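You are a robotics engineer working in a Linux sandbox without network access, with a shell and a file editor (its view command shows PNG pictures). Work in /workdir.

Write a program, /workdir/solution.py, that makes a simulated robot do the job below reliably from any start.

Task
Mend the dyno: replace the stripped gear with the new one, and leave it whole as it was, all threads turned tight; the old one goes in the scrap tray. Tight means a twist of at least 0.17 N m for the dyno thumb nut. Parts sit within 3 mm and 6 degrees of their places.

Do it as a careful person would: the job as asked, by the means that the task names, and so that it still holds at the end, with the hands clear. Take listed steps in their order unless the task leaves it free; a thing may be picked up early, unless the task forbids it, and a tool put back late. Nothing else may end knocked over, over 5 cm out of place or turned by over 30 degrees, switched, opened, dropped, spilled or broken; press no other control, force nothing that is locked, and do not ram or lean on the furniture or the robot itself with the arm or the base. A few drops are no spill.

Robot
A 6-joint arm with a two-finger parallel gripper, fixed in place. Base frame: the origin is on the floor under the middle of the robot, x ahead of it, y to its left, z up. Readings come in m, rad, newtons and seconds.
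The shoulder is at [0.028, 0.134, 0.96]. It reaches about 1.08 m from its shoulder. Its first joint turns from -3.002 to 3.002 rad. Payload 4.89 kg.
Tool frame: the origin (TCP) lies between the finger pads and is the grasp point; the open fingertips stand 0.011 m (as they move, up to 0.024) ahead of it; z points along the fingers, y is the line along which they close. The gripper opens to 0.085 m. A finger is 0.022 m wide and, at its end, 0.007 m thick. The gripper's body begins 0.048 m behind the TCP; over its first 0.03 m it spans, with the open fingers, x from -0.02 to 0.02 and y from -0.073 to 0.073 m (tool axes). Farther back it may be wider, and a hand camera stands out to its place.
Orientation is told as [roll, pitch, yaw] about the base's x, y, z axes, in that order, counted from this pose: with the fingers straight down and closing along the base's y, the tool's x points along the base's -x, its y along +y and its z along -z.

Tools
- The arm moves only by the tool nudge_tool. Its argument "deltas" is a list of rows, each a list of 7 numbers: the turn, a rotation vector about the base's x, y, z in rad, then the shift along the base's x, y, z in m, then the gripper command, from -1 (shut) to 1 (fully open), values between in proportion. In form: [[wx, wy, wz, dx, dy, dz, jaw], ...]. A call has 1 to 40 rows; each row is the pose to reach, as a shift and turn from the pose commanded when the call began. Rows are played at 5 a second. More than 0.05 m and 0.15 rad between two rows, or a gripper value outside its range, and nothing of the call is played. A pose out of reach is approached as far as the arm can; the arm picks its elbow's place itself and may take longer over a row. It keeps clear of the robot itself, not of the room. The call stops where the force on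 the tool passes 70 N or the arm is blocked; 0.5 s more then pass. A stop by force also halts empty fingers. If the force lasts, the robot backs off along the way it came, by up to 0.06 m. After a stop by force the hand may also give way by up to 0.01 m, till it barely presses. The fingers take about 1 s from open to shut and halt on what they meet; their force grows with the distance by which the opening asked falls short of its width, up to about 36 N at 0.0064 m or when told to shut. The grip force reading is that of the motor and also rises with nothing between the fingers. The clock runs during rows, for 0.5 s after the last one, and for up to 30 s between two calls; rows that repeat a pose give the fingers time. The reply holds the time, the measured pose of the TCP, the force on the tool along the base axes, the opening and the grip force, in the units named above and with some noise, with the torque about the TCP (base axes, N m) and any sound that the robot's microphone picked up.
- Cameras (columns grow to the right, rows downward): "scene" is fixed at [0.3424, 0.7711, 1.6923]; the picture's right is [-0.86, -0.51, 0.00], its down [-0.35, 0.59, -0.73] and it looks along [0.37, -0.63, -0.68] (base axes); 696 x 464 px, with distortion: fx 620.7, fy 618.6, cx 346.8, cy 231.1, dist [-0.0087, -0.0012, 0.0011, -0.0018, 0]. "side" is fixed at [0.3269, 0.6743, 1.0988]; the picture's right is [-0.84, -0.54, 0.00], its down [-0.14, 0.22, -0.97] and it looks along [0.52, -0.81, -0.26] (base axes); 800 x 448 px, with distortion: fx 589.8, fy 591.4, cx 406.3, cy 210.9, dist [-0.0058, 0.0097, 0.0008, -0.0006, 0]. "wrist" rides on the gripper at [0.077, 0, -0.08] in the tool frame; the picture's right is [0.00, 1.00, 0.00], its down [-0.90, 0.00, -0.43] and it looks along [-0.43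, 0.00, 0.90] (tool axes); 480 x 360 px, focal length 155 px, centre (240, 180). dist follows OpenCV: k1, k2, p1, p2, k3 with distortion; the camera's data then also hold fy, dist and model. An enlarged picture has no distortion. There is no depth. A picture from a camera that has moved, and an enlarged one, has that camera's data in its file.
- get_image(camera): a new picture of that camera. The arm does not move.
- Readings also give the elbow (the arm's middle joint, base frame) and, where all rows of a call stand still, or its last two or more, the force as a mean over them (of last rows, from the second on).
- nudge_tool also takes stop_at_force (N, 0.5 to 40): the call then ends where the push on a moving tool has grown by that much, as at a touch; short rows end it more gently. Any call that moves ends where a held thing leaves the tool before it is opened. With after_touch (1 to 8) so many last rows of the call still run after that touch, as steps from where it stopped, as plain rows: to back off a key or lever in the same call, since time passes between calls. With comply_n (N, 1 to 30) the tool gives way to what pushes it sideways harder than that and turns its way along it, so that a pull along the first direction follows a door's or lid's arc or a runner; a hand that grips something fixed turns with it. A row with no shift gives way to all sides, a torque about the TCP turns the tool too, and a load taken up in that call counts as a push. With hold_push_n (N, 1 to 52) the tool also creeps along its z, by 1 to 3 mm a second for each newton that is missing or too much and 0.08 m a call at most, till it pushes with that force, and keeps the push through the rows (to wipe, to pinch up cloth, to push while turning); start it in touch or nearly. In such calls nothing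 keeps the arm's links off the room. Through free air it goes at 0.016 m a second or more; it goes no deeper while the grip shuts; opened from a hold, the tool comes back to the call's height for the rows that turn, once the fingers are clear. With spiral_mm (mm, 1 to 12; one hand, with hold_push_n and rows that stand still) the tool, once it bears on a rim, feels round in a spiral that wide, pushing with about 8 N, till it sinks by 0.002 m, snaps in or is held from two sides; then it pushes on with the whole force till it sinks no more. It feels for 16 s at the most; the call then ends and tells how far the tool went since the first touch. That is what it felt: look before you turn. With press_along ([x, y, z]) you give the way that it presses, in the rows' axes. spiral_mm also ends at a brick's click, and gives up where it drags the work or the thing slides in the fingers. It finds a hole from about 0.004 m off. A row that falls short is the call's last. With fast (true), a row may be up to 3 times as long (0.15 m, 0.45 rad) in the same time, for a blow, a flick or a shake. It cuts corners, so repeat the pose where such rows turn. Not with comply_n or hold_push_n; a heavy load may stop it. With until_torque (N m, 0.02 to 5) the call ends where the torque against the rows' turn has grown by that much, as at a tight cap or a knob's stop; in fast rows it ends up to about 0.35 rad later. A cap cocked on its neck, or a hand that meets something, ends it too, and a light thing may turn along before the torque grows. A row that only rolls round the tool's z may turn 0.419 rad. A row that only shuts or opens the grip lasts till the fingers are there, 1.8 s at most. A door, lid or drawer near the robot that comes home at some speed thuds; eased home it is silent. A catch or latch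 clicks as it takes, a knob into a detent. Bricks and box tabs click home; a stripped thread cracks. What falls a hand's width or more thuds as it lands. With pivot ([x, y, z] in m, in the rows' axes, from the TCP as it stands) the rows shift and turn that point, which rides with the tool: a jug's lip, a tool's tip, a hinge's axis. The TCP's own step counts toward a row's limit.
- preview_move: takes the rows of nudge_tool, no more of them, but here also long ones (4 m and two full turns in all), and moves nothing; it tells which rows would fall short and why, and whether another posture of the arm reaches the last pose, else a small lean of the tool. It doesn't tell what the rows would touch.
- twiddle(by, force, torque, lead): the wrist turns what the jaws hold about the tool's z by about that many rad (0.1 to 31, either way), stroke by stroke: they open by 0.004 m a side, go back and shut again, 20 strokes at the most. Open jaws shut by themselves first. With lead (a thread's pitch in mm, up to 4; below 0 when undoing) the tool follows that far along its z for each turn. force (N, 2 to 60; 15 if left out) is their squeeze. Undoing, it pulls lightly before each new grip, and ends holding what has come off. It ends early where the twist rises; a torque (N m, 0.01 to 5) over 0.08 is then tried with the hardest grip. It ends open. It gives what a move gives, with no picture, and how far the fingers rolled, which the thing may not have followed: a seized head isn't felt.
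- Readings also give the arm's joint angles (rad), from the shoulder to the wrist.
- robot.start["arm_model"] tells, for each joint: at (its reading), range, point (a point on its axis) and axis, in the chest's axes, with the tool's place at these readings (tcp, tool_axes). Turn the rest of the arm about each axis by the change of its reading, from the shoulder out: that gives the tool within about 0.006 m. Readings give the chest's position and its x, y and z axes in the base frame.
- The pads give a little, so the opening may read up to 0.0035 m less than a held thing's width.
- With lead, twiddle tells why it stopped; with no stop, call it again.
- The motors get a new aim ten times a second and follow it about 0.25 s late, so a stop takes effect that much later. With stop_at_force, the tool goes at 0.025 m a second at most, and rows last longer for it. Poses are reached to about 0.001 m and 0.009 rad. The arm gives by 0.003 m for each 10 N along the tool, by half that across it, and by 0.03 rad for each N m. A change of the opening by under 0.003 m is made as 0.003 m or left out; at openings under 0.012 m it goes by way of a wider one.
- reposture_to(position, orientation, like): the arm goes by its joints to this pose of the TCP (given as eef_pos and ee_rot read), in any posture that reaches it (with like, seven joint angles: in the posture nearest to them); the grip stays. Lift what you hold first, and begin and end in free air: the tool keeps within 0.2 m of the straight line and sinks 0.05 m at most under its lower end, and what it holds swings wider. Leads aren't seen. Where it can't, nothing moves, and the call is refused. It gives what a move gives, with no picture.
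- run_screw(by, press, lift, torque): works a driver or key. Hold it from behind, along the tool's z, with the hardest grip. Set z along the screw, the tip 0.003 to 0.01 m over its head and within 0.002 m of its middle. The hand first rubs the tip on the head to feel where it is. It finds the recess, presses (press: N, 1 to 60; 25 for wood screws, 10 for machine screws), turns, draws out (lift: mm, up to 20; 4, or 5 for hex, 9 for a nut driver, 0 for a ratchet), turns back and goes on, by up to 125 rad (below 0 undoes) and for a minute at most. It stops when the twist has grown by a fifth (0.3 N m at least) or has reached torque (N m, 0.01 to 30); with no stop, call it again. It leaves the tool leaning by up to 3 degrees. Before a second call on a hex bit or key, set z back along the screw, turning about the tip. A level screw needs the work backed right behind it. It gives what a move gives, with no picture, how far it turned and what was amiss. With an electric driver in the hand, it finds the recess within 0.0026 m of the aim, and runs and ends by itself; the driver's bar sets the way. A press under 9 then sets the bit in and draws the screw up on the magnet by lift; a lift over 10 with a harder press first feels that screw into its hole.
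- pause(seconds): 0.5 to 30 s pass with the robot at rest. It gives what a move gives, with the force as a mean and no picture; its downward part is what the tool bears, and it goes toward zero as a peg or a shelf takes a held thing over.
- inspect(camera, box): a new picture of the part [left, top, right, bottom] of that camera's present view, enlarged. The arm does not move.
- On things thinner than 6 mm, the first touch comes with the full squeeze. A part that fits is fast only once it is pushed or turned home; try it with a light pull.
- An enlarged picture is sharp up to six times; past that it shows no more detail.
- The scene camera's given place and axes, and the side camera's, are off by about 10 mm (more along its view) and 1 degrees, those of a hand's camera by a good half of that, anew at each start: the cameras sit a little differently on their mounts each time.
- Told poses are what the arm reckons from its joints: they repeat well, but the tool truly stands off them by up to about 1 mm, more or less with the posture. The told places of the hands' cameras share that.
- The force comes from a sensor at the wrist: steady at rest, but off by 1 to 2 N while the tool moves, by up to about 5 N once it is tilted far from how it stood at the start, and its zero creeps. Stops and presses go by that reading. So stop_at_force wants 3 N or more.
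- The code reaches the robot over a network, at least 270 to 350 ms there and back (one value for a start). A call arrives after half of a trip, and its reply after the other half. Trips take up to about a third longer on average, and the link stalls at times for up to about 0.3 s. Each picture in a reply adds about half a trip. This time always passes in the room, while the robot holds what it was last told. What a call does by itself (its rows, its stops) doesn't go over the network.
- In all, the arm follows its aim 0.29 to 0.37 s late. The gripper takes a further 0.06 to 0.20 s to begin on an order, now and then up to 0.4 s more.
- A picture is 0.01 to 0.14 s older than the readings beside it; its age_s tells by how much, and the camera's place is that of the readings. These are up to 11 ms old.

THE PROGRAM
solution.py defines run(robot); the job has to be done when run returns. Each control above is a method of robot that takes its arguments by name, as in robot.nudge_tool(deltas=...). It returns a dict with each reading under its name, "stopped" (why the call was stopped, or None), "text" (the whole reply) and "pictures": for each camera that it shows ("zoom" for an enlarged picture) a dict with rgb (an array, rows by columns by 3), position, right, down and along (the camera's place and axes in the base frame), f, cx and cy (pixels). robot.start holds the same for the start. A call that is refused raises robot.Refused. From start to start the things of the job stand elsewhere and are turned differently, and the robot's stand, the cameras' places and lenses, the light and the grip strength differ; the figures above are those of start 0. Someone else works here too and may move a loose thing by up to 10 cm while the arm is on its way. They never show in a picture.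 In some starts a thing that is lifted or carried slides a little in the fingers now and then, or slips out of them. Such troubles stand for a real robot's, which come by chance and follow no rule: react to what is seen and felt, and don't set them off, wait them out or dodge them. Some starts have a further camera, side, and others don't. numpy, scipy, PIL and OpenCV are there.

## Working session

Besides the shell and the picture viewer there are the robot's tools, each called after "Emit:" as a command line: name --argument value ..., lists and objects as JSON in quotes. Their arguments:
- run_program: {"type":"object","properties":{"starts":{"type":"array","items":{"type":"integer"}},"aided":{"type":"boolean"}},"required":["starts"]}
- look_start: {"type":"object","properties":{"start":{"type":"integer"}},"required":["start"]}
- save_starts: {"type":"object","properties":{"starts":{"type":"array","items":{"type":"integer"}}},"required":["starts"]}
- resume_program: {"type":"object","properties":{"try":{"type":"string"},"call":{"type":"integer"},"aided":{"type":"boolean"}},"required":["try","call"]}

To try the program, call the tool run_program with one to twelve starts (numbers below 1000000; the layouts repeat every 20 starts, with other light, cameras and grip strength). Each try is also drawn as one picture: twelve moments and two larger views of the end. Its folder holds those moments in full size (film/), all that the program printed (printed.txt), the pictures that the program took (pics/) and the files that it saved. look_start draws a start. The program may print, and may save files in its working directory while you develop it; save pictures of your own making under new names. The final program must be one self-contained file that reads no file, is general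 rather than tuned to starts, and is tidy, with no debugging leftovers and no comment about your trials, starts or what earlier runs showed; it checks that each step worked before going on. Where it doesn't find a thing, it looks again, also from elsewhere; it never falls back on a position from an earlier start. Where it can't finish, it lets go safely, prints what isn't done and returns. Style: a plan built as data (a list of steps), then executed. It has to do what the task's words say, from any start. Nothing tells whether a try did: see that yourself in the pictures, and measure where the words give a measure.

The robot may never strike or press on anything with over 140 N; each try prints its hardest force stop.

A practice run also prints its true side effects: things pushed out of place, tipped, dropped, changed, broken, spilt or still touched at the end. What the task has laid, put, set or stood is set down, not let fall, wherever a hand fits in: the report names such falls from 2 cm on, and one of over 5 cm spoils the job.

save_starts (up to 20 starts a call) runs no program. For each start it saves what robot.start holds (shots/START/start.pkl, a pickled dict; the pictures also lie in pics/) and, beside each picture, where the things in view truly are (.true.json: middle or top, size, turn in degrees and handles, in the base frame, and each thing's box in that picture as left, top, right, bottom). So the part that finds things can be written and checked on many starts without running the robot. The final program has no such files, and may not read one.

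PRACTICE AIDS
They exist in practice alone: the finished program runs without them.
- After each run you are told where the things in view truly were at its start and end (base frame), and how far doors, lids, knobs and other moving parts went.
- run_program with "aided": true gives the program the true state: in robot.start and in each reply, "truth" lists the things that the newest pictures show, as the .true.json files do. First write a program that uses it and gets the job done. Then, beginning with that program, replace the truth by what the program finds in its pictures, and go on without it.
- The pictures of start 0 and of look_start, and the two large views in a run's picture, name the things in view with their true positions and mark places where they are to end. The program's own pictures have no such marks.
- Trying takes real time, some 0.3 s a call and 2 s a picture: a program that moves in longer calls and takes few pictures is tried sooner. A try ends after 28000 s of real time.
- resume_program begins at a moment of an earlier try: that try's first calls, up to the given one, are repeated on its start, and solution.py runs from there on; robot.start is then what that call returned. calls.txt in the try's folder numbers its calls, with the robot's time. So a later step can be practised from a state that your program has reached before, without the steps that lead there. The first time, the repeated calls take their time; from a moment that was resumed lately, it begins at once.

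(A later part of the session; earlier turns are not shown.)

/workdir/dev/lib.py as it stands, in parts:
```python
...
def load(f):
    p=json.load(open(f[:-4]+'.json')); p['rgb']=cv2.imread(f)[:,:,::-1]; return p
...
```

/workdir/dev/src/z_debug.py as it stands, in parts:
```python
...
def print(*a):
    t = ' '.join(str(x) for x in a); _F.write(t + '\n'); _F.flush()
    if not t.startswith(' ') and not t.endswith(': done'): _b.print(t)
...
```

```bash
cd /workdir; cat dev/src/c_hand.py; sed -n 1,300p dev/src/d_job.py
```

```text
# ---------------------------------------------------------------- moving

class Hand:
    """The arm and its gripper, moved to absolute poses."""

    def __init__(self, robot):
        self.robot = robot
        self.read(robot.start)
        self.aim = self.actual          # the pose last commanded
        self.arrivals = 1               # free arrivals that this aim has been averaged over
        self.opening = FULL_OPENING
        self.mount = np.zeros(6)
        self.offsets = []               # between the camera's told place and the hand's
        camera = View(robot.start["pictures"]["wrist"])
        self.camera = camera, self.actual

    def read(self, reply):
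        self.reply = reply
        self.actual = pose(reply["eef_pos"])
        self.actual[:3, :3] = Rotation.from_euler("xyz", reply["ee_rot"]).as_matrix()
        return reply["stopped"]

    def adopt(self, reply):
        """Take over the pose in which one of the robot's own routines ended."""
        stop = self.read(reply)
        self.aim, self.arrivals = self.actual, 0
        return stop

    def row(self, turn=(0, 0, 0), shift=(0, 0, 0)):
        return [float(v) for v in (*turn, *shift, 2 * self.opening / FULL_OPENING - 1)]

    def move(self, *targets, step=0.028, **limits):
        """Go straight from target to target; returns why the arm stopped short, or None."""
        path, start = [], self.aim
        for target in targets:
            turn, shift = difference(start, target)
            count = int(np.ceil(max(np.linalg.norm(shift) / step, np.linalg.norm(turn) / 0.135, 1)))
            if np.linalg.norm(shift) > 1e-4 or np.linalg.norm(turn) > 1e-3 or target is targets[-1]:
                path += [moved(start, turn * part, shift * part) for part in (*np.arange(1, count + 1) / count, 1)]
                start = target
        for first in range(0, len(path), 40):
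            rows = [self.row(*difference(self.aim, point)) for point in path[first:first + 40]]
            stop = self.read(self.robot.nudge_tool(deltas=rows, **limits))
            if stop and "row's line" in stop:
                part = (place(self.actual) - place(self.aim)) @ shift / max(shift @ shift, 1e-12)
                self.aim = moved(self.aim, turn * np.clip(part, 0, 1), shift * part)
            elif stop:
                self.adopt(self.reply)
            if stop and "left the tool" in stop:
                raise Trouble("it slipped out of the fingers")
            if stop:
                return stop
            self.aim = path[:first + 40][-1]
        if np.linalg.norm(shift) > 0.02 and not limits:
            self.arrivals = min(self.arrivals + 1, 4)
            self.aim = moved(self.aim, *(part / self.arrivals for part in difference(self.aim, self.actual)))
        return None

    def go(self, *targets, **options):
        if self.move(*targets, **options):
            raise Trouble("the hand met something on its way")

    def travel(self, target, level):
        """Go to the target without moving sideways below the given level."""
        self.go(at_height(self.aim, max(level, self.aim[2, 3])), at_height(target, max(level, target[2, 3])), target)

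    def feel_down(self, lowest, force=4):
        """Sink slowly until something is met; tells whether it was."""
        return bool(self.move(at_height(self.aim, lowest), step=0.001, stop_at_force=force))

    def spiral(self, push=8, width=4):
        return self.adopt(self.robot.nudge_tool(deltas=[self.row()] * 3, hold_push_n=push, spiral_mm=width))

    def twiddle(self, **arguments):
        stop = self.adopt(self.robot.twiddle(**arguments))
        self.opening = 0.0 if self.reply["finger_force"] > 5 else self.width
        return stop or ""

    def fingers(self, opening):
        self.opening = opening
        if self.read(self.robot.nudge_tool(deltas=[self.row()] * 3)):
            self.adopt(self.reply)

    @property
    def height(self):
        return self.actual[2, 3]

    @property
    def width(self):
        return self.reply["gripper_width"]

    def view(self, picture):
        self.offsets.append(apply(self.actual, CAMERA) - picture["position"])
        return View(picture, self.mount, np.mean(self.offsets, 0))

    def glance(self):
        return self.view(self.robot.get_image(camera="wrist")["pictures"]["wrist"])

    def look(self, frame, half_x, half_y, height):
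        """An enlarged picture of the box that stands on the frame's origin."""
        camera, first_pose = self.camera
        corners = [[x, y, z] for x in (-half_x, half_x) for y in (-half_y, half_y) for z in (0, height)]
        pixels = camera.project(apply(first_pose @ np.linalg.inv(self.actual) @ frame, corners))
        size = np.array(camera.rgb.shape[1::-1])
        half = size / 2 * np.clip(((np.ptp(pixels, axis=0) + 12) / size).max(), 1 / 6, 1)
        middle = np.clip((pixels.min(0) + pixels.max(0)) / 2, half, size - half)
        box = [int(round(v)) for v in (*(middle - half), *(middle + half))]
        return self.view(self.robot.inspect(camera="wrist", box=box)["pictures"]["zoom"])


def fingertip(opening):
    """How far the fingertips stand ahead of the grasp point."""
    return np.interp(opening, (0.025, 0.035, 0.047, 0.06, FULL_OPENING), (FINGERTIP, 0.023, 0.0213, 0.0188, 0.011))


def hand_outline(width):
    """Points on the hand, in its own frame, as it comes to a thing of that width and shuts on it."""
    half, tip = (width + SLACK) / 2, fingertip(width)
    layers = np.array([(0.011, half, -tip), (0.011, half + 0.007, -tip), (0.011, half + 0.008, 0.018 - tip),
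                       (0.011, half + 0.012, 0.031 - tip), (0.018, half + 0.028, 0.045 - tip),
                       (0.02, 0.06 + 0.3 * half, 0.048), (0.04, 0.06 + 0.3 * half, 0.078)])
    layers = np.vstack([np.linspace(a, b, 5) for a, b in zip(layers, layers[1:])])
    fingers = [layers * (x, y, 1) for x in np.linspace(-1, 1, 7) for y in (-1, 1)]
    camera = [np.linspace((-0.04, y, 0.07), (-0.07, y, 0.06), 6) for y in np.linspace(-0.025, 0.025, 7)]
    camera += [np.linspace((-0.07, y, 0.06), (-0.1, y, 0.075), 6) for y in np.linspace(-0.025, 0.025, 7)]
    wrist = [circle(0.06, height, 36)[:, :3] for height in np.arange(0.085, 0.3, 0.02)]
    return np.vstack(fingers + camera + wrist)
# ---------------------------------------------------------------- the job

# Hand poses about the dyno: away from the robot, along the dyno, over the table, yaw.
MEASURING_POSES = [(-0.01, 0, 0.15, 0), (-0.02, 0.04, 0.19, QUARTER / 2), (0, 0.06, 0.17, QUARTER),
                   (-0.04, 0, 0.22, 0), (-0.02, -0.04, 0.19, -QUARTER / 2), (0, -0.06, 0.17, -QUARTER)]
LOOKOUTS = [(-0.04, 0, 0.26, 0), (-0.04, 0.2, 0.26, 0), (-0.04, -0.2, 0.26, 0),
            (0.02, 0.1, OVERVIEW, 0), (0.02, -0.1, OVERVIEW, 0)]
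YAWS = np.radians(np.arange(-90, 91, 15))
LEANS = np.radians([50, 40, 20])
MAP_STEP = 0.002
MAP_HALF = 0.46
MAP = level_grid(np.zeros(3), MAP_HALF, MAP_STEP)


class Job:
    def __init__(self, robot):
        self.robot = robot
        self.hand = Hand(robot)
        self.dyno = None        # its frame, on the table
        self.bench = None       # the same, turned so that x points away from the robot
        self.tray = None
        self.bare = None        # where the latest survey showed free mat
        self.mounted = {FIRST_NUT, SECOND_NUT, BEARING_BRIDGE, BRASS_FLYWHEEL, STRIPPED_GEAR}
        self.screwed = {FIRST_NUT, SECOND_NUT}
        self.loose = {}         # part: where it was last seen
        self.carried = None     # the part in the fingers,
        self.hold = None        # its pose in the hand's frame,
        self.width = None       # and its width there

    # ---- places

    @property
    def table(self):
        return self.dyno[2, 3]

    def set_dyno(self, frame):
        self.dyno = frame
        self.bench = max((frame @ turned(UP, turn) for turn in (QUARTER, -QUARTER)),
                         key=lambda way: way[:2, 0] @ way[:2, 3])

    def on_bench(self, x, y, z, yaw=0.0):
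        return self.bench @ pose([x, y, z], yaw)

    def local(self, points):
        return apply(np.linalg.inv(self.bench), points)

    def yaw(self, frame):
        return wrap(heading(frame) - heading(self.bench))

    def seat(self, part):
        """The part's pose on the dyno; a nut that is not screwed down rests on the thread's start."""
        unscrewed = part.shape is NUT and part not in self.screwed
        return self.dyno @ pose([part.seat[0], 0, part.seat[1] + unscrewed * THREAD_TURNS * PITCH])

    def others(self, part):
        """Where all the other parts are."""
        places = {**self.loose, **{other: self.seat(other) for other in self.mounted}}
        return {other: there for other, there in places.items() if other is not part}

    def working_pose(self, part):
        """The hand's pose when it holds the part on its seat."""
        return pose(place(self.seat(part)) + UP * part.shape.grip, heading(self.bench) + QUARTER * part.crosswise)

    def travel(self, target):
        self.hand.travel(target, self.table + TRAVEL)

    def rise(self):
        if self.hand.aim[2, 3] < self.table + TRAVEL - 0.002:
            self.hand.go(at_height(self.hand.aim, self.table + TRAVEL))

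    # ---- room on the table

    def cells(self, points):
        return tuple(np.clip(np.round((self.local(points)[:, :2] + MAP_HALF) / MAP_STEP), 0, len(MAP) - 1).astype(int).T)

    def relief(self, part):
        """A map of the heights of the dyno, the card behind it, the tray and the other parts, with a margin."""
        x, y, _ = np.moveaxis(MAP, -1, 0)
        heights = np.max([0.009 * ((abs(x) < 0.045) & (abs(y) < 0.094)),
                          PLATE_TOP * ((abs(x) < 0.035) & (abs(y) < 0.076)),
                          np.clip((x - 0.072) / 0.32, 0, 0.3) * (abs(y) < 0.3)], 0)
        things = [apply(there, other.shape.points) for other, there in self.others(part).items()]
        things.append(apply(self.dyno, DYNO_POSTS))
        if self.tray is not None:
            things.append(apply(self.tray, TRAY_RIM))
        points = np.vstack(things)
        np.maximum.at(heights, self.cells(points), points[:, 2] - self.table)
        return cv2.dilate(heights, disc(0.004, MAP_STEP))

    def with_room(self, part, grips):
        """The first of the grips (hand pose, width) at which the hand is clear of all else, or None."""
        relief = self.relief(part)
        for target, width in grips:
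            points = apply(target, hand_outline(width))
            if (points[:, 2] - self.table > relief[self.cells(points)]).all():
                return target, width
        return None

    def survey(self, lookout):
        self.hand.opening = FULL_OPENING
        self.travel(self.on_bench(*lookout))
        return bare_mat(self.hand.glance(), apply(self.bench, MAP))

    def free_spot(self, part):
        """A bare place with room for the part and the hand, near its usual one and if possible off the lane."""
        shape = part.shape
        x, y, _ = np.moveaxis(MAP, -1, 0)
        clear_of_dyno = (x <= 0) & (np.hypot(x, np.maximum(abs(y) - 0.077, 0)) > 0.1)
        usual = self.local(apply(self.dyno, [part.aside[0], 0, 0])) - [part.aside[1], 0, 0]
        cost = np.linalg.norm(MAP - usual, axis=-1) + 3 * np.maximum(shape.radius + 0.03 - abs(x + LANE), 0)
        if self.carried is None:
            self.bare = self.survey(LOOKOUTS[0])
        for lookout in LOOKOUTS[1:]:
            free = self.bare & (self.relief(self.carried) == 0)
            room = cv2.distanceTransform(np.pad(free, 1).astype(np.uint8), cv2.DIST_L2, 5)[1:-1, 1:-1]
            room = cv2.erode(room * MAP_STEP, np.ones((1, 2 * round(shape.reach / MAP_STEP) + 1), np.uint8))
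            fit = clear_of_dyno & (room > shape.radius + 0.02)
            if fit.any():
                return pose(apply(self.bench, MAP[fit][cost[fit].argmin()]), heading(self.dyno))
            if self.carried is None:
                self.bare |= self.survey(lookout)
        raise Trouble("there is no free place on the mat")

    # ---- getting to know the dyno

    def find_dyno(self):
        hand = self.hand
        nut_height = FIRST_NUT.seat[1] + NUT.height
        level = BENCH_HEIGHT + OVERVIEW
        area = np.array([0.7, 0.1, BENCH_HEIGHT + nut_height])
        for vantage in (None, (0.5, 0.1), (0.6, 0.35), (0.6, -0.15)):
            if vantage:
                hand.travel(pose([*vantage, level]), level)
            pictures = [self.robot.get_image(camera=name)["pictures"][name] for name in ("scene", "wrist")]
            pairs = [pair for picture in pictures for pair in nut_pairs(View(picture), area, 0.6)]
            for _, a, b in sorted(pairs, key=lambda pair: -pair[0])[:3]:
                middle = (a + b) / 2
                hand.travel(pose([middle[0] - 0.05, middle[1], level]), level)
                view = hand.look(pose(middle), 0.1, 0.14, 0)
                for _, a, b in nut_pairs(view, middle, 0.15)[:2]:
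                    (a, first), (b, second) = nut_top(view, a), nut_top(view, b)
                    scale = 2 * STUD / max(apart(a, b), 1e-3)
                    if min(first, second) > 0.35 and abs(scale - 1) < 0.2:
                        middle = view.position + ((a + b) / 2 - view.position) * scale
                        self.set_dyno(pose(middle - UP * nut_height, np.arctan2(*(a - b)[1::-1])))
                        return
        raise Trouble("the dyno is not to be seen")

    def feel_table(self):
        hand = self.hand
        spot = self.free_spot(FIRST_NUT)
        hand.opening = 0.0
        self.travel(pose(place(spot) + UP * (FINGERTIP + 0.018), heading(self.bench)))
        touched = hand.feel_down(self.table + FINGERTIP - 0.018)
        height = hand.height - FINGERTIP
        self.rise()
        if not touched or height > self.table + 0.014:
            raise Trouble("the table is not where it was seen")
        self.set_dyno(at_height(self.dyno, height))

    def measure_dyno(self):
        self.hand.opening = FULL_OPENING
        views = []
        for viewpoint in MEASURING_POSES:
            self.travel(self.on_bench(*viewpoint))
            views.append(self.hand.look(self.dyno, 0.095, 0.04, 0.075))
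        frame, self.hand.mount = calibrate(views, self.dyno)
        self.set_dyno(arrow_first(views, frame, BEARING_BRIDGE.seat[1] + BRIDGE.height))
        LOG("dyno", self.dyno, self.hand.mount * 1e3)

    # ---- finding things

    def close_up(self, shape, frame, margin):
        return self.hand.look(frame, shape.radius + shape.reach + margin, shape.radius + margin, shape.height)

    def is_seated(self, part):
        shape, seat = part.shape, self.seat(part)
        self.hand.opening = 0.06
        self.travel(pose([*seat[:2, 3], self.table + TRAVEL + 0.01], heading(self.bench)))
        seen, score = fit_edges([self.close_up(shape, seat, 0.008)], shape, seat,
                                (0.003, 0.003, 0, 0, 0, 0.01 * bool(shape.reach)))
        LOG("seated", part.name, (place(seen) - place(seat)) * 1e3, score)
        return score > shape.faint and apart(place(seen), place(seat)) < 0.002

    def vantages(self, near):
        """Take the hand to one place for looking after the other, the first of them over the given pose."""
        self.hand.opening = FULL_OPENING
        lookouts = list(LOOKOUTS)
        if near is not None:
            x, y, _ = self.local(place(near))
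            lookouts.insert(0, (min(x, 0), y, 0.18, 0))
        for lookout in lookouts:
            self.travel(self.on_bench(*lookout))
            yield np.array([*self.hand.aim[:2, 3], self.table])

    def sightings(self, part, view, centre):
        """Places on the table behind which the part may show in the view; the likeliest first."""
        shape = part.shape

        def is_news(rough):
            sight = apply(rough, shape.middle)
            x, y, _ = self.local(sight)
            middles = [apply(there, other.shape.middle) for other, there in self.others(part).items()]
            return (x < 0.1 or abs(y) > 0.2) and all(apart(view.slide(sight, at[2]), at) > 0.012 for at in middles)

        yield from list(filter(is_news, likely_places(view, shape, centre, 0.42)))[:2]
        if part in self.loose and apart(centre, place(self.dyno)) < 0.1:
            on_plate = at_height(self.dyno, self.table + PLATE_TOP)
            view = self.hand.look(on_plate, 0.09, 0.05, shape.height)
            seen, _ = fit_edges([view], shape, on_plate, (0.07, 0.035, 0, 0, 0, 0), 10000, 1, True)
            yield bringing(seen, shape.middle, view.slide(apply(seen, shape.middle), self.table + shape.height / 2))

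    def examine(self, shape, rough, first):
        """Look from three sides at what the first view shows there; its pose if it is the shape, else None."""
        centre = first.slide(apply(rough, shape.middle), self.table + 0.025)
        x, y, _ = self.local(centre)
        views = []
        for back, side in ((0, -0.08), (0.07, 0), (0, 0.08)):
            self.travel(self.on_bench(min(x + 0.02, 0) - back, y + side, 0.15))
            views.append(self.close_up(shape, bringing(rough, shape.middle, centre), 0.035))
        seen, score = find_pose([first, *views], shape, rough)
        LOG("examine", shape.colour, seen, score, lean(seen) * 57.3)
        return seen if score > shape.sure else None

    def locate(self, part):
        """Find a loose part, however it lies."""
        shape, examined = part.shape, []
        for centre in self.vantages(self.loose.get(part)):
            lookout = self.hand.aim
            for rough in self.sightings(part, self.hand.glance(), centre):
                if all(apart(place(rough), earlier) > 0.01 for earlier in examined):
                    examined.append(place(rough))
                    self.travel(lookout)
                    view = self.close_up(shape, rough, 0.03)
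                    nearer = likely_places(view, shape, place(rough), shape.radius + shape.reach + 0.015)
                    near = [better for better in nearer if apart(place(better), place(rough)) < 0.015]
                    seen = self.examine(shape, (near + [rough])[0], view)
                    if seen is not None:
                        self.loose[part] = seen
                        return seen
                    self.travel(lookout)
        raise Trouble(f"the {part.name} is not to be seen")

    def find_tray(self):
        for centre in self.vantages(self.tray):
            for rough in trays(self.hand.glance(), centre, 0.5):
                x, y, _ = self.local(place(rough))
                self.travel(self.on_bench(min(x + 0.04, 0.02), y, 0.24))
                for seen in trays(self.hand.look(rough, 0.11, 0.11, TRAY_SIZE[2]), place(rough), 0.13):
                    self.tray = seen
                    return
        raise Trouble("the scrap tray is not to be seen")

    # ---- taking parts

    def holds(self):
        return abs(self.hand.width - self.width) < 0.004

    def grasp(self, part, seen, target, width):
        hand = self.hand
        hand.opening = width + SLACK
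        self.travel(shifted(target, UP * 0.03))
        hand.go(target, step=0.003, stop_at_force=6)
        hand.fingers(0.0)
        self.carried, self.width, self.hold = part, width, np.linalg.inv(hand.actual) @ seen
        if not self.holds():
            raise Trouble("the fingers missed it")

    def see_hold(self, depth=0.0):
        """See how the part sits in the working grip; depth bounds how far it may have slid up or down."""
        shape = self.carried.shape
        expected = self.hand.actual @ pose(place(self.hold) * (1, 0, 1), np.pi * round(heading(self.hold) / np.pi))
        seen, score = fit_edges([self.close_up(shape, expected, 0.006)], shape, expected,
                                (0.009, 0.0012, depth, 0, 0, 0.012 * bool(shape.reach)))
        LOG("hold", self.carried.name, seen, score, np.linalg.inv(self.hand.actual) @ seen, score)
        if score < shape.faint:
            raise Trouble("it has shifted in the fingers")
        self.hold = np.linalg.inv(self.hand.actual) @ seen

    def unscrew(self, nut):
        hand = self.hand
        target = self.working_pose(nut)
        hand.opening = NUT.width + SLACK
        self.travel(shifted(target, UP * 0.03))
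        for turns in range(THREAD_TURNS + 4):
            undone = min(turns, THREAD_TURNS) * (nut in self.screwed)
            hand.go(shifted(target, UP * PITCH * undone), step=0.005, stop_at_force=8)
            if "come off" in hand.twiddle(by=-2 * np.pi, lead=-1000 * PITCH, force=30):
                self.screwed.discard(nut)
                self.carried, self.width, self.hold = nut, NUT.width, pose([0, 0, -NUT.grip])
                hand.go(at_height(target, hand.height))
                return
        raise Trouble("the nut does not come off")

    def take_off(self, part):
        """Take a part from its seat."""
        shape = part.shape
        if shape is NUT:
            self.unscrew(part)
        else:
```

```bash
cd /workdir; sed -n 300,545p dev/src/d_job.py; cat dev/src/e_plan.py dev/src/z_debug.py dev/build.sh dev/sum.py
```

```text
        else:
            self.grasp(part, self.seat(part), self.working_pose(part), shape.width)
            self.hand.go(at_height(self.hand.aim, self.table + part.tip - 0.003 + shape.grip), step=0.004, stop_at_force=20)
        self.mounted.discard(part)

    def working_grips(self, part, seen):
        """Upright grips on a part that lies flat, the handiest first."""
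        yaws = [wrap(self.yaw(seen) + end) for end in (0, np.pi)] if part.shape.reach else YAWS
        for yaw in sorted(yaws, key=lambda yaw: abs(yaw - QUARTER * part.crosswise)):
            if abs(yaw) < 1.15 * QUARTER:
                yield pose(place(seen) + UP * part.shape.grip, heading(self.bench) + yaw), part.shape.width

    def righting_grips(self, part, seen):
        """Grips across a part that lies anyhow; first those in which it can be turned farthest upright."""
        shape = part.shape
        floor = max(apply(seen, shape.points)[:, 2].min(), self.table) + 0.0015
        if shape.reach:
            ways = [(seen[:3, axis] * end, width, along, 0.0) for axis, width in ((1, shape.width), (2, shape.height))
                    for end in (1, -1) for along in (0, -0.03, 0.03, -0.055, 0.055)]
        else:
            ways = [(seen[:3, :3] @ [np.cos(a), np.sin(a), 0], 2 * shape.radius, 0.0, pitch)
                    for a in np.radians(np.arange(0, 360, 10)) for pitch in (0, *LEANS, *-LEANS)]
        grips = []
        for closing, width, along, pitch in ways:
            if abs(closing[2]) < 0.3:
                target = pose(np.zeros(3), np.arctan2(-closing[0], closing[1]))
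                yaw = self.yaw(target)
                target = target @ turned((1, 0, 0), np.arcsin(closing[2])) @ turned((0, 1, 0), pitch)
                target = bringing(target, -0.016 * UP, apply(seen, (along, 0, shape.waist)))
                target = max(target, standing(target, hand_outline(width), floor), key=lambda way: way[2, 3])
                awry = lean(np.linalg.inv(target) @ seen)
                cost = (10 * max(awry - LEANS[1], 0) + awry + 3 * lean(target) + 4 * abs(closing[2])
                        + 20 * abs(along) + 0.1 * abs(yaw))
                waist = apply(np.linalg.inv(target) @ seen, (along, 0, shape.waist))
                if abs(yaw) < 1.1 * QUARTER and waist[2] > -0.028:
                    grips.append((cost, target, width))
        return [grip[1:] for grip in sorted(grips, key=lambda grip: grip[0])]

    def pull_clear(self, part, seen):
        """Draw a part that the fingers cannot get round toward the robot, with the shut fingertips on its top."""
        hand = self.hand
        top = apply(seen, part.shape.middle) + UP * part.shape.height / 2
        if top[2] > self.table + 0.03:
            raise Trouble("the fingers cannot get at it")
        hand.opening = 0.0
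        self.travel(pose(top + UP * (FINGERTIP + 0.012), heading(self.bench)))
        hand.feel_down(top[2] + FINGERTIP - 0.004)
        hand.move(shifted(hand.aim, self.bench[:3, 0] * -0.05), step=0.004, hold_push_n=5)
        hand.adopt(hand.reply)
        self.rise()

    def pick_up(self, part):
        """Take a loose part in the working grip; one that lies badly is first put right."""
        shape = part.shape
        for _ in range(5):
            seen = self.locate(part)
            if np.linalg.norm(place(seen) - place(self.seat(part))) < 0.003 and self.is_seated(part):
                self.mounted.add(part)
                raise Trouble("it is back on its seat")
            flat = lean(seen) < 0.001 and abs(seen[2, 3] - self.table) < 0.0001
            grip = flat and self.with_room(part, self.working_grips(part, seen))
            if grip:
                self.hand.opening = 0.06
                self.travel(shifted(grip[0], UP * 0.06))
                seen, score = fit_edges([self.close_up(shape, seen, 0.01)], shape, seen, (0.002, 0.002, 0, 0, 0, 0))
                LOG("last", shape.colour, seen, score)
                if score > shape.faint:
                    self.grasp(part, seen, *grip)
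                    self.see_hold()
                    return
                continue
            if shape.reach and lean(seen) > 1.5 * QUARTER:
                raise Trouble("it lies upside down")
            grip = self.with_room(part, self.righting_grips(part, seen))
            LOG("right", grip and grip[0], grip and grip[1])
            if grip:
                spot = self.free_spot(part)
                self.grasp(part, seen, *grip)
                self.lay_on(spot)
            else:
                self.pull_clear(part, seen)
        raise Trouble("it does not come to lie well")

    def fetch(self, part):
        if part in self.mounted:
            self.take_off(part)
        else:
            self.pick_up(part)

    # ---- carrying and putting down

    def clearing(self, target, floor):
        """The hand's pose, raised or lowered so that it and the carried part just clear the floor."""
        return standing(target, np.vstack([apply(self.hold, self.carried.shape.points), hand_outline(self.width)]), floor)

    def carry(self, target):
        """Take the held part to the target by the lane before the dyno, high only over the dyno itself."""
        part, start = self.carried, self.hand.aim
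        swing = part.shape.reach * np.sin(min(abs(self.yaw(target) - self.yaw(start)), QUARTER))

        def way_out(end):
            x, y, _ = self.local(place(end))
            by_dyno = x > 0.015 - LANE and abs(y) < 0.125
            floor = self.table + (part.tip + 0.01 if by_dyno else CRUISE)
            over = self.clearing(upright(end), floor)
            edge = shifted(over, self.bench[:3, 0] * min(0, -0.04 - part.shape.radius - x) * by_dyno)
            gate = shifted(over, self.bench[:3, 0] * min(0, -LANE - swing - x))
            return [self.clearing(end, floor), over, edge, self.clearing(gate, self.table + CRUISE)]

        out, back = way_out(start), way_out(target)
        if abs(self.yaw(target) - self.yaw(start)) > 1.5 * QUARTER:
            out.append(pose((place(out[-1]) + place(back[-1])) / 2, heading(self.bench)))
        self.hand.go(*out, *back[::-1], target)
        if not self.holds():
            raise Trouble("it slipped out of the fingers")

    def release(self):
        hand = self.hand
        part, self.carried = self.carried, None
        self.loose[part] = hand.actual @ self.hold
        hand.fingers(self.width + SLACK)
        if lean(hand.aim) > 0.1:
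            hand.go(hand.aim @ pose(UP * 0.03))
        self.rise()

    def resting_poses(self, goal):
        """Hand poses that set the carried part down on the goal, first those that bring it farthest upright."""
        shape, awry = self.carried.shape, lean(self.hold)
        yaws = sorted(YAWS, key=lambda yaw: abs(yaw - self.yaw(self.hand.aim)))
        if shape.reach:
            yaws = [yaw for yaw in yaws if abs(yaw) > 0.99 * QUARTER] + yaws
        for angle in (*np.minimum(LEANS, awry), 0):
            for yaw in yaws:
                target = self.on_bench(0, 0, 0, yaw) @ turned(np.cross(self.hold[:3, 2], UP), angle)
                yield self.clearing(bringing(target, apply(self.hold, shape.middle), place(goal)), goal[2, 3]), self.width

    def lay_on(self, goal):
        hand = self.hand
        grip = self.with_room(self.carried, ((shifted(target, UP * 0.001), width) for target, width in self.resting_poses(goal)))
        if grip:
            target = grip[0]
            self.carry(shifted(target, UP * 0.03))
            touched = hand.move(shifted(target, UP * 0.008), step=0.005, stop_at_force=5) or hand.feel_down(target[2, 3] - 0.012)
            LOG("laid", (hand.height - target[2, 3]) * 1e3, target)
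            if touched and hand.height < target[2, 3] + 0.007:
                self.release()
                return
        self.bare &= np.linalg.norm(MAP - self.local(place(goal)), axis=-1) > 0.08
        raise Trouble("it does not come down freely there")

    def set_aside(self, part):
        spot = self.free_spot(part)
        self.fetch(part)
        self.lay_on(spot)

    def is_scrapped(self, part):
        self.find_tray()
        if part in self.mounted:
            return False
        inside = apply(np.linalg.inv(self.tray) @ self.locate(part), part.shape.points)
        LOG("scrapped", abs(inside).max(0) * 1e3, inside[:, 2].min() * 1e3)
        return (abs(inside[:, :2]) < TRAY_SIZE[:2] / 2).all() and inside[:, 2].min() < TRAY_FLOOR + 0.005

    def scrap(self, part):
        if not self.is_scrapped(part):
            self.fetch(part)
            self.lay_on(shifted(self.tray, UP * TRAY_FLOOR))
            if not self.is_scrapped(part):
                raise Trouble("it does not lie in the tray")

    def fit(self, part):
        """Put the part on its pin or studs."""
        if part in self.mounted:
            return
        hand, goal = self.hand, self.seat(part)
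        self.pick_up(part)
        yaw = heading(goal) - heading(self.hold) if part.shape.reach else heading(self.working_pose(part))
        target = bringing(turned(UP, yaw), place(self.hold), place(goal))
        self.carry(shifted(target, UP * (self.table + part.tip + 0.006 - goal[2, 3])))
        for attempt in range(4):
            hand.feel_down(goal[2, 3] - self.hold[2, 3] - 0.008)
            self.see_hold(0.005)
            error = place(hand.actual @ self.hold) - place(goal)
            LOG("gap", error[2] * 1e3, error * 1e3)
            if error[2] < 0.0035:
                break
            if np.hypot(*error[:2]) > 0.0015 and attempt < 2:
                hand.go(shifted(hand.aim, UP * 0.005), shifted(hand.aim, UP * 0.004 - error * [1, 1, 0]))
                continue
            hand.spiral()
            error = place(hand.actual @ self.hold) - place(goal)
            LOG("spiral", error * 1e3)
            if error[2] < 0.0035:
                break
        else:
            raise Trouble("it does not go onto its seat")
        self.release()
        if not self.is_seated(part):
            raise Trouble("it does not sit in its place")
        self.mounted.add(part)

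    def tighten(self, nut):
        hand = self.hand
        self.screwed.add(nut)
        target = self.working_pose(nut)
        hand.opening = NUT.width + SLACK
        self.travel(shifted(target, UP * 0.03))
        for turns in range(THREAD_TURNS + 3):
            hand.go(shifted(target, UP * PITCH * max(THREAD_TURNS - turns - 1, 0)), step=0.005, stop_at_force=8)
            if "twist" in hand.twiddle(by=2 * np.pi, lead=1000 * PITCH, torque=0.3, force=15):
                break
        hand.go(target, step=0.005)
        free = hand.reply["torque"][2]
        hand.fingers(0.0)
        twists, twist = [], 0.0
        while len(twists) < 16 and twist < 1.6 * TIGHT:
            hand.go(hand.aim @ turned(UP, -0.02))
            twists.append(hand.reply["torque"][2] - free)
            if len(twists) >= 3:
                twist = max(twist, np.median(twists[-3:]))
        LOG("twist", twist, np.array(twists), turns)
        hand.fingers(NUT.width + SLACK)
        self.rise()
        if twist < 1.2 * TIGHT:
            raise Trouble("the nut is not tight")
        if not self.is_seated(nut):
            raise Trouble("the nut is not down on the bridge")

    def withdraw(self):
        self.hand.opening = FULL_OPENING
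        self.travel(self.on_bench(-0.12, 0, 0.28))

    def recover(self):
        """After trouble: empty the hand safely, and see whether a lost part fell onto its seat."""
        part = self.carried
        if part and self.holds() and part not in self.mounted:
            self.lay_on(self.free_spot(part))
        elif part:
            self.release()
            self.mounted.discard(part)
            x, y, _ = self.local(place(self.loose[part]))
            if abs(x) < 0.06 and abs(y) < 0.1 and self.is_seated(part):
                self.mounted.add(part)
        elif self.dyno is not None:
            self.rise()


PLAN = [
    ("find the dyno", Job.find_dyno),
    ("feel the table's height", Job.feel_table),
    ("measure the dyno", Job.measure_dyno),
    ("find the scrap tray", Job.find_tray),
    ("find the new gear", Job.locate, SPARE_GEAR),
    ("take off the first nut", Job.set_aside, FIRST_NUT),
    ("take off the second nut", Job.set_aside, SECOND_NUT),
    ("take off the bridge", Job.set_aside, BEARING_BRIDGE),
    ("take off the flywheel", Job.set_aside, BRASS_FLYWHEEL),
    ("put the stripped gear in the scrap tray", Job.scrap, STRIPPED_GEAR),
    ("fit the new gear", Job.fit, SPARE_GEAR),
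    ("fit the flywheel", Job.fit, BRASS_FLYWHEEL),
    ("fit the bridge", Job.fit, BEARING_BRIDGE),
    ("put on the first nut", Job.fit, FIRST_NUT),
    ("tighten the first nut", Job.tighten, FIRST_NUT),
    ("put on the second nut", Job.fit, SECOND_NUT),
    ("tighten the second nut", Job.tighten, SECOND_NUT),
    ("take the hand away", Job.withdraw),
]


def carry_out(job, title, action, *arguments):
    """Do one step of the plan, trying again after trouble; tells whether it is done."""
    for attempt in range(ATTEMPTS):
        try:
            if attempt:
                job.recover()
            action(job, *arguments)
        except (Trouble, job.robot.Refused) as trouble:
            print(f"{title}: {trouble}")
            LOG("trouble")
        else:
            print(f"{title}: done")
            return True
    return False


def run(robot):
    job = Job(robot)
    for index, step in enumerate(PLAN):
        if not carry_out(job, *step):
            if job.dyno is not None and carry_out(job, "let go", Job.recover):
                carry_out(job, *PLAN[-1])
            print("Not done: " + "; ".join(title for title, *_ in PLAN[index:-1]))
            return
    print("The dyno is mended.")


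# ======== practice only
import pickle as _pk, builtins as _b
INJECT, MAXDROPS, SEED = {}, 0, 0
_F = open('dbg.txt', 'w')
def print(*a):
    t = ' '.join(str(x) for x in a); _F.write(t + '\n'); _F.flush()
    if not t.startswith(' ') and not t.endswith(': done'): _b.print(t)
np.set_printoptions(precision=2, suppress=True, linewidth=200)
_S = {"truth": None, "n": 0, "robot": None, "job": None}
_NAMES = {"nut": "thumb nut", "red": "thumb nut", "blue": "bridge", "brass": "flywheel", "white": "new gear", "brown": "stripped", "bridge": "bridge", "flywheel": "flywheel", "stripped": "stripped", "new": "new gear"}
def _fmt(x):
    if isinstance(x, np.ndarray) and x.shape == (4, 4):
        return "<%.1f %.1f %.1f|%.3f %.3f %.3f>" % (*(x[:3, 3] * 1e3), *Rotation.from_matrix(x[:3, :3]).as_euler("xyz"))
    if isinstance(x, (float, np.floating)): return "%.3f" % x
    return str(x)
def _truth(key=None):
    for t in _S["truth"] or []:
        if (key is None or key in t["name"]) and "foot_top_z" in t and "centre" in t:
            print("        T", t["name"], t["centre"], t["yaw"], t.get("tilt"), t.get("foot_top_z"))
def LOG(tag, *a):
    print("    #%d" % _S["n"], tag, *[_fmt(x) for x in a])
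    if tag == "examine" and _S["truth"] is not None:
        c = apply(a[1], UP * 0.008); best = min((t for t in _S["truth"] if "centre" in t and _NAMES[a[0]] in t["name"]), key=lambda t: np.linalg.norm(c - t["centre"]), default=None)
        if best: print("    #%d truth %.0f %d" % (_S["n"], np.linalg.norm(c - best["centre"]) * 1e3, best["tilt"]), best["centre"])
    elif tag == "trouble" and _S["truth"] is not None:
        _S["robot"].get_image(camera="scene"); _truth(); print("        T hand", _fmt(_S["job"].hand.actual), _S["job"].hand.reply["time"])
class _Proxy:
    def __init__(s, robot): s._r = robot; s.start = robot.start; s.Refused = robot.Refused; s.calls = []
    def __getattr__(s, name):
        f = getattr(s._r, name)
        def call(**kw):
            _S["n"] += 1
            j = _S["job"]
            if j is not None and name in ("get_image", "inspect"):
                _S.setdefault("states", {})[_S["n"]] = dict(dyno=j.dyno, mount=j.hand.mount, offset=np.mean(j.hand.offsets, 0) if j.hand.offsets else 0.0, actual=j.hand.actual, hold=j.hold, carried=j.carried and j.carried.name)
            cut = None
            if name == "nudge_tool" and _S.get("carry") and j.carried is not None and _S["rng"].random() < INJECT.get(j.carried.shape.colour, 0) and _S.setdefault("drops", 0) < MAXDROPS:
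                d = kw["deltas"]; P = j.local(place(j.hand.aim) + np.array(d)[:, 3:6])
                risky = [i for i in range(1, len(d)) if -0.08 < P[i, 0] < -0.008 and abs(P[i, 1]) < 0.1 and abs(P[i, 0] - P[i - 1, 0]) > 0.002]
                if risky:
                    cut = _S["rng"].choice(risky); _S["drops"] += 1
                    kw["deltas"] = [r_[:6] + [2 * (j.width + 0.006) / FULL_OPENING - 1 if i >= cut else r_[6]] for i, r_ in enumerate(d[:cut + 4])]
            r = f(**kw)
            if cut is not None:
                r = dict(r, stopped="INJECTED: the held thing left the tool", gripper_width=0.0); print("    #%d inject" % _S["n"], P[cut] * 1e3)
            if r.get("truth") is not None: _S["truth"] = r["truth"]
            if "eef_pos" in r:
                d = kw.get("deltas")
                s.calls.append("%d %.0f %s %s %s -> p%s r%s F%s T%s w%.4f ff%.0f %s %s" % (_S["n"], r["time"], name[:3], "" if d is None else "%dx%s" % (len(d), np.round(np.array(d[-1]) * [1, 1, 1, 1e3, 1e3, 1e3, 1], 2)),
                    {k: v for k, v in kw.items() if k != "deltas"} or "", r["eef_pos"], r["ee_rot"], r["wrist_force"], r["torque"], r["gripper_width"], r["finger_force"], (r["stopped"] or "").replace("stopped in ", "").replace("the force on the tool changed by as much as was asked", "TOUCH").split(";")[0][:60],
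                    " ".join(l for l in r["text"].split("\n") if l.startswith(("sound", "fingers rolled", "the tool went", "heard")))))
            else: s.calls.append("%d %s %s" % (_S["n"], name, kw))
            return r
        return call
_carry = Job.carry
def _job_carry(self, target):
    _S["carry"] = True
    try: _carry(self, target)
    finally: _S["carry"] = False
Job.carry = _job_carry
_run, _init = run, Job.__init__
def _job_init(self, robot):
    _init(self, robot); _S["job"] = self
Job.__init__ = _job_init
def run(robot):
    p = _S["robot"] = _Proxy(robot)
    _S["rng"] = np.random.default_rng([SEED, int(robot.start["pictures"]["wrist"]["rgb"].sum())])
    try: _run(p)
    finally:
        open("log.txt", "w").write("\n".join(p.calls))
        _pk.dump(_S.get("states"), open("states.pkl", "wb"))
#!/bin/sh
# build.sh [final | "INJECT, MAXDROPS, SEED"]
cd /workdir/dev/src
cat a_head.py b_vision.py > ../vis.py
if [ "$1" = final ]; then cat a_head.py b_vision.py c_hand.py d_job.py e_plan.py | grep -v '^ *LOG(' > ../../solution.py
else cat a_head.py b_vision.py c_hand.py d_job.py e_plan.py z_debug.py > ../../solution.py
  [ -n "$1" ] && sed -i "s/^INJECT, MAXDROPS, SEED = .*/INJECT, MAXDROPS, SEED = $1/" ../../solution.py; fi
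python3 -m py_compile ../../solution.py
import sys,glob,re
for a in sys.argv[1:]:
  for d in sorted(glob.glob('/workdir/runs/%s*'%a)):
    L=open(d+'/dbg.txt').read().split('\n')
    out=[]
    for l in L:
        w=l.split()
        if not w or w[0]=='T' or l.endswith(': done'): continue
        if w[0][0]=='#':
            if w[1]=='hold':
                m=re.findall(r'<(.*?)\|(.*?)> (\S+)',l); p=[float(x) for x in m[1][0].split()]; r=[float(x) for x in m[1][1].split()]
                out.append('%s(%.1f,%.1f|%.2f)'%(w[2][:3],p[0],p[2],float(m[1][2])))
            elif w[1]=='locate': out.append('%s:%s%s'%(w[0][1:],w[2][:3],w[-1][1:4]))
            elif w[1]=='examine': out.append('%s:%s%s/%.0f'%(w[0][1:],w[2][:3],w[-2][1:4],float(w[-1])))
            elif w[1]=='truth':
                if float(w[2])>4.5 or w[3]!='0': out.append('T(%smm,%s)'%(w[2],w[3]))
            elif w[1]=='last':
                if float(w[-1])<.3: out.append('last'+w[-1][1:4])
            elif w[1]=='right': out.append('RIGHT'+(re.search(r'\|(.*?)>',l)[1] if '|' in l else 'None'))
            elif w[1]=='gap': out.append('gap%.0f'%float(w[2]))
            elif w[1]=='laid': out.append('laid%.1f'%float(w[2]))
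            elif w[1]=='twist': out.append('twist %s/%s'%(w[2],w[-1]))
            elif w[1]=='seated': out.append('seat(%s|%s)'%(','.join('%.1f'%float(x) for x in re.findall(r'\[(.*?)\]',l)[0].split()[:2]),w[-1][:4]))
            elif w[1]=='scrapped': out.append('scr'+w[-1][:3])
            elif w[1] in('tray','trouble','dyno'): pass
            else: out.append(w[1])
        else: out.append('!!['+l[:70]+']')
    print(d.split('/')[-1],' '.join(out))
```

```bash
cd /workdir; ls runs/020_start12 | head -20; grep -n "" runs/020_start12/dbg.txt | sed -n 1,60p | cut -c1-170; ls shots | head -30; cat shots/12/pics/*scene*.true.json 2>/dev/null | python3 -c "
import json,sys
d=json.load(sys.stdin)
print(type(d), d.keys() if isinstance(d,dict) else len(d))
" ; ls shots/12 shots/12/pics
```

```text
calls.txt
dbg.txt
film
film.png
log.txt
pics
printed.txt
solution.py
states.pkl
1:find the dyno: done
2:feel the table's height: done
3:    #21 dyno <765.2 144.2 740.1|0.000 0.000 1.569> [-1.05  2.96  9.99 -1.65  7.77 -8.21]
4:measure the dyno: done
5:find the scrap tray: done
6:    #35 examine white <635.6 152.7 740.1|0.000 0.000 0.000> 0.410 0.000
7:    #35 truth 1 0 [0.636, 0.153, 0.749]
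8:find the new gear: done
9:    #54 laid -1.000 <625.5 274.5 766.6|0.000 0.000 -0.002>
10:take off the first nut: done
11:    #77 laid -2.200 <625.0 14.5 766.6|0.000 0.000 -0.002>
12:take off the second nut: done
13:    #88 laid -1.500 <716.8 -49.6 766.2|0.009 0.002 1.569>
14:take off the bridge: done
15:    #99 laid -1.000 <745.6 320.2 772.9|0.000 0.000 1.569>
16:take off the flywheel: done
17:put the stripped gear in the scrap tray: it does not come down freely there
18:    #109 trouble
19:        T new gear [0.636, 0.153, 0.749] -49.0 0 [0.74, 0.759]
20:        T brass flywheel [0.745, 0.321, 0.749] -90.0 0 [0.74, 0.759]
21:        T bearing bridge [0.716, -0.048, 0.744] -90.0 0 [0.74, 0.748]
22:        T dyno thumb nut [0.625, 0.275, 0.746] -90.0 0 [0.74, 0.753]
23:        T dyno thumb nut [0.624, 0.015, 0.746] -89.0 0 [0.74, 0.753]
24:        T stripped gear [0.765, 0.159, 0.815] -90.0 0 [0.806, 0.825]
25:        T dyno leaflet [0.956, 0.201, 0.883] -90.0 0 [0.74, 1.027]
26:        T scrap tray [0.844, -0.098, 0.754] -88.0 0 [0.74, 0.768]
27:        T hand <765.3 157.9 839.4|0.004 0.003 -0.000> 677.1
28:    #113 laid -1.300 <620.9 76.0 774.6|0.005 0.003 -0.002>
29:    #129 examine brown <620.1 76.5 740.1|0.000 0.000 0.000> 0.410 0.000
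30:    #129 truth 1 0 [0.62, 0.077, 0.749]
31:    #129 scrapped [204.81 244.19  19.  ] 0.000
32:    #139 examine brown <620.2 76.4 740.1|0.000 0.000 0.000> 0.400 0.000
33:    #139 truth 1 0 [0.62, 0.077, 0.749]
34:    #141 last brown <620.2 76.4 740.1|0.000 0.000 0.000> 0.274
35:    #145 hold stripped gear <620.2 76.0 740.1|0.004 0.002 -0.009> 0.257 <-0.0 0.0 -32.9|0.000 0.000 -0.000> 0.257
36:put the stripped gear in the scrap tray: it does not come down freely there
37:    #145 trouble
38:        T new gear [0.636, 0.153, 0.749] -49.0 0 [0.74, 0.759]
39:        T brass flywheel [0.745, 0.321, 0.749] -90.0 0 [0.74, 0.759]
40:        T bearing bridge [0.716, -0.048, 0.744] -90.0 0 [0.74, 0.748]
41:        T dyno thumb nut [0.625, 0.275, 0.746] -90.0 0 [0.74, 0.753]
42:        T dyno thumb nut [0.624, 0.015, 0.746] -89.0 0 [0.74, 0.753]
43:        T stripped gear [0.62, 0.077, 0.75] -90.0 0 [0.74, 0.759]
44:        T scrap tray [0.844, -0.098, 0.754] -88.0 0 [0.74, 0.768]
45:        T dyno leaflet [0.956, 0.201, 0.883] -90.0 0 [0.74, 1.027]
46:        T hand <620.3 75.9 773.0|0.004 0.002 -0.009> 754.2
47:    #149 laid -0.902 <621.2 76.5 774.0|0.000 0.000 -0.002>
48:    #165 examine brown <620.9 77.4 740.1|0.000 0.000 0.000> 0.407 0.000
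49:    #165 truth 1 0 [0.621, 0.078, 0.749]
50:    #165 scrapped [205.18 243.37  19.  ] 0.000
51:    #175 examine brown <620.9 77.4 740.1|0.000 0.000 0.000> 0.418 0.000
52:    #175 truth 1 0 [0.621, 0.078, 0.749]
53:    #177 last brown <621.0 77.0 740.1|0.000 0.000 0.000> 0.284
54:    #181 hold stripped gear <620.9 77.6 740.1|-0.005 0.004 -0.000> 0.262 <0.3 0.1 -32.9|0.000 0.000 0.000> 0.262
55:put the stripped gear in the scrap tray: it does not come down freely there
56:    #181 trouble
57:        T new gear [0.636, 0.153, 0.749] -49.0 0 [0.74, 0.759]
58:        T brass flywheel [0.745, 0.321, 0.749] -90.0 0 [0.74, 0.759]
59:        T bearing bridge [0.716, -0.048, 0.744] -90.0 0 [0.74, 0.748]
60:        T dyno thumb nut [0.625, 0.275, 0.746] -90.0 0 [0.74, 0.753]
0
1
10
11
12
13
14
15
16
17
18
19
2
3
4
5
6
7
8
9
<class 'dict'> dict_keys(['time_s', 'things'])
shots/12:
pics
start.pkl

shots/12/pics:
000_scene.json
000_scene.png
000_scene.true.json
000_side.json
000_side.png
000_side.true.json
000_wrist.json
000_wrist.png
000_wrist.true.json
```

```bash
cd /workdir; grep -n "missed" -B12 -A22 runs/020_start14/dbg.txt | cut -c1-200; sed -n 176,200p runs/020_start14/log.txt | cut -c1-260
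```

```text
36-put the stripped gear in the scrap tray: done
37-    #160 examine white <809.0 308.0 740.2|0.000 0.000 0.000> 0.335 0.000
38-    #160 truth 1 0 [0.809, 0.308, 0.749]
39-    #162 last white <809.2 308.2 740.2|0.000 0.000 0.000> 0.423
40-    #166 hold new gear <809.3 308.3 740.2|0.002 -0.003 0.002> 0.335 <0.4 0.1 -32.7|0.000 0.000 0.000> 0.335
41-    #169 hold new gear <763.9 108.8 784.5|-0.002 0.004 -0.007> 0.278 <-0.6 0.2 -31.5|-0.000 0.000 -0.000> 0.278
42-    #169 gap 1.278 [-0.98 -0.09  1.28]
43-    #173 seated new gear [-0.02  0.    0.  ] 0.259
44-fit the new gear: done
45-    #183 examine brass <620.8 289.3 740.2|0.000 0.000 0.000> 0.484 0.000
46-    #183 truth 1 0 [0.621, 0.289, 0.749]
47-    #185 last brass <620.8 288.5 740.2|0.000 0.000 0.000> 0.648
48:fit the flywheel: the fingers missed it
49-    #188 trouble
50-        T new gear [0.765, 0.109, 0.792] 87.0 0 [0.783, 0.802]
51-        T brass flywheel [0.64, 0.365, 0.749] -89.0 0 [0.74, 0.759]
52-        T bearing bridge [0.717, 0.29, 0.744] -90.0 0 [0.74, 0.748]
53-        T dyno thumb nut [0.625, 0.225, 0.746] -90.0 0 [0.74, 0.753]
54-        T dyno thumb nut [0.609, -0.005, 0.746] -91.0 0 [0.74, 0.753]
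55-        T stripped gear [0.687, -0.091, 0.753] -90.0 0 [0.744, 0.763]
56-        T dyno leaflet [0.954, 0.128, 0.883] -91.0 0 [0.74, 1.027]
57-        T scrap tray [0.686, -0.091, 0.754] -88.0 0 [0.74, 0.768]
58-        T hand <621.1 289.2 772.4|-0.001 0.002 1.571> 877.9
59-    #201 examine brass <640.1 364.8 740.2|0.000 0.000 0.000> 0.493 0.000
60-    #201 truth 1 0 [0.64, 0.365, 0.749]
61-    #203 last brass <640.2 364.3 740.2|0.000 0.000 0.000> 0.664
62-    #207 hold flywheel <640.3 364.6 740.2|0.002 0.002 -1.570> 0.592 <-0.3 -0.0 -32.0|0.000 0.000 -3.142> 0.592
63-    #210 hold flywheel <764.9 74.0 784.1|-0.005 -0.002 -1.578> 0.473 <-1.1 0.2 -31.1|0.000 0.000 -3.142> 0.473
64-    #210 gap 0.910 [ 0.04 -0.98  0.91]
65-    #214 seated flywheel [0.27 0.14 0.  ] 0.411
66-fit the flywheel: done
67-    #224 examine blue <716.9 289.8 740.2|0.000 0.000 1.569> 0.636 0.000
68-    #224 truth 4 0 [0.717, 0.29, 0.744]
69-    #226 last blue <716.9 289.8 740.2|0.000 0.000 1.569> 0.759
70-    #230 hold bridge <716.6 289.8 740.2|0.004 -0.005 1.569> 0.808 <-0.1 0.1 -25.0|-0.000 0.000 0.001> 0.808
176 850 nud 2x[0. 0. 0. 0. 0. 0. 1.]  -> p[0.6209, 0.2894, 0.9201] r[-0.002, 0.004, 0.002] F[0.2, -0.1, 0.4] T[0.02, 0.02, 0.0] w0.0851 ff0  
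177 inspect {'camera': 'wrist', 'box': [189, 118, 292, 195]}
178 853 nud 7x[  0.     0.     0.    18.29 -78.   -30.     1.  ]  -> p[0.6393, 0.2108, 0.8898] r[-0.002, 0.004, 0.002] F[0.5, 0.6, 0.6] T[-0.11, 0.09, -0.01] w0.0851 ff0  
179 inspect {'camera': 'wrist', 'box': [240, 99, 376, 200]}
180 856 nud 7x[  0.     0.     0.   -69.93  80.06   0.     1.  ]  -> p[0.5695, 0.2913, 0.8903] r[-0.002, 0.004, 0.002] F[0.1, -0.2, 0.1] T[0.0, 0.02, -0.02] w0.0851 ff0  
181 inspect {'camera': 'wrist', 'box': [184, 153, 295, 237]}
182 859 nud 7x[ 0.    0.    0.   70.07 79.94  0.    1.  ]  -> p[0.6394, 0.3713, 0.8904] r[0.0, 0.0, 0.002] F[0.3, -0.3, 0.4] T[0.01, 0.05, -0.01] w0.0851 ff0  
183 inspect {'camera': 'wrist', 'box': [104, 98, 239, 200]}
184 869 nud 16x[  0.     0.     1.57 -18.47 -81.87 -58.3    0.41]  -> p[0.6213, 0.2893, 0.832] r[0.0, -0.005, 1.566] F[0.4, -0.1, 0.2] T[-0.01, 0.1, 0.0] w0.0599 ff0  
185 inspect {'camera': 'wrist', 'box': [192, 143, 287, 214]}
186 872 nud 9x[ -0.     0.     0.    -0.12  -0.01 -30.02   0.49]  -> p[0.6209, 0.289, 0.8012] r[-0.002, 0.003, 1.574] F[0.2, -0.1, 0.3] T[-0.01, 0.05, -0.01] w0.0632 ff0  
187 876 nud 11x[  0.     0.    -0.    -0.02   0.07 -29.83   0.49] {'stop_at_force': 6} -> p[0.6211, 0.2892, 0.7723] r[-0.002, 0.002, 1.574] F[0.4, 0.0, 0.6] T[-0.03, 0.05, -0.02] w0.0632 ff0  
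188 878 nud 3x[ 0.  0.  0.  0.  0.  0. -1.]  -> p[0.6211, 0.2892, 0.7724] r[-0.001, 0.002, 1.571] F[0.6, -0.3, 0.6] T[0.03, 0.06, 0.0] w0.0000 ff33  
189 get_image {'camera': 'scene'}
190 881 nud 3x[0.   0.   0.   0.   0.   0.   0.49]  -> p[0.6211, 0.2892, 0.7724] r[-0.001, 0.002, 1.571] F[0.4, -0.5, 0.4] T[0.04, 0.03, -0.01] w0.0628 ff0  
191 883 nud 5x[  0.     0.     0.     0.     0.   103.3    0.49]  -> p[0.6209, 0.2893, 0.8751] r[-0.001, 0.002, 1.571] F[0.7, -0.1, -0.2] T[-0.01, 0.11, -0.03] w0.0628 ff0  
192 887 nud 15x[ 0.   -0.   -1.57 -0.04 -0.72 45.02  1.  ]  -> p[0.6209, 0.289, 0.9197] r[0.0, -0.003, 0.002] F[0.4, 0.0, -0.1] T[-0.01, 0.08, -0.01] w0.0848 ff0  
193 get_image {'camera': 'wrist'}
194 888 nud 2x[0. 0. 0. 0. 0. 0. 1.]  -> p[0.6209, 0.289, 0.9197] r[0.0, -0.003, 0.002] F[0.4, -0.1, -0.2] T[0.01, 0.08, -0.01] w0.0848 ff0  
195 inspect {'camera': 'wrist', 'box': [239, 131, 338, 205]}
196 891 nud 5x[  0.     0.     0.    36.56  -5.01 -30.     1.  ]  -> p[0.6577, 0.2834, 0.89] r[0.0, -0.003, 0.002] F[0.2, 0.1, 0.2] T[-0.06, 0.05, -0.01] w0.0848 ff0  
197 inspect {'camera': 'wrist', 'box': [240, 98, 376, 200]}
198 894 nud 7x[  0.     0.     0.   -69.93  80.06   0.     1.  ]  -> p[0.5871, 0.3637, 0.89] r[0.0, -0.003, 0.002] F[0.6, 0.0, 0.0] T[-0.02, 0.11, -0.01] w0.0848 ff0  
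199 inspect {'camera': 'wrist', 'box': [183, 153, 295, 236]}
200 896 nud 7x[ 0.    0.    0.   70.07 79.94  0.    1.  ]  -> p[0.6579, 0.4436, 0.89] r[0.0, -0.003, 0.002] F[-0.2, -0.3, -0.1] T[0.02, -0.01, -0.01] w0.0848 ff0  
```

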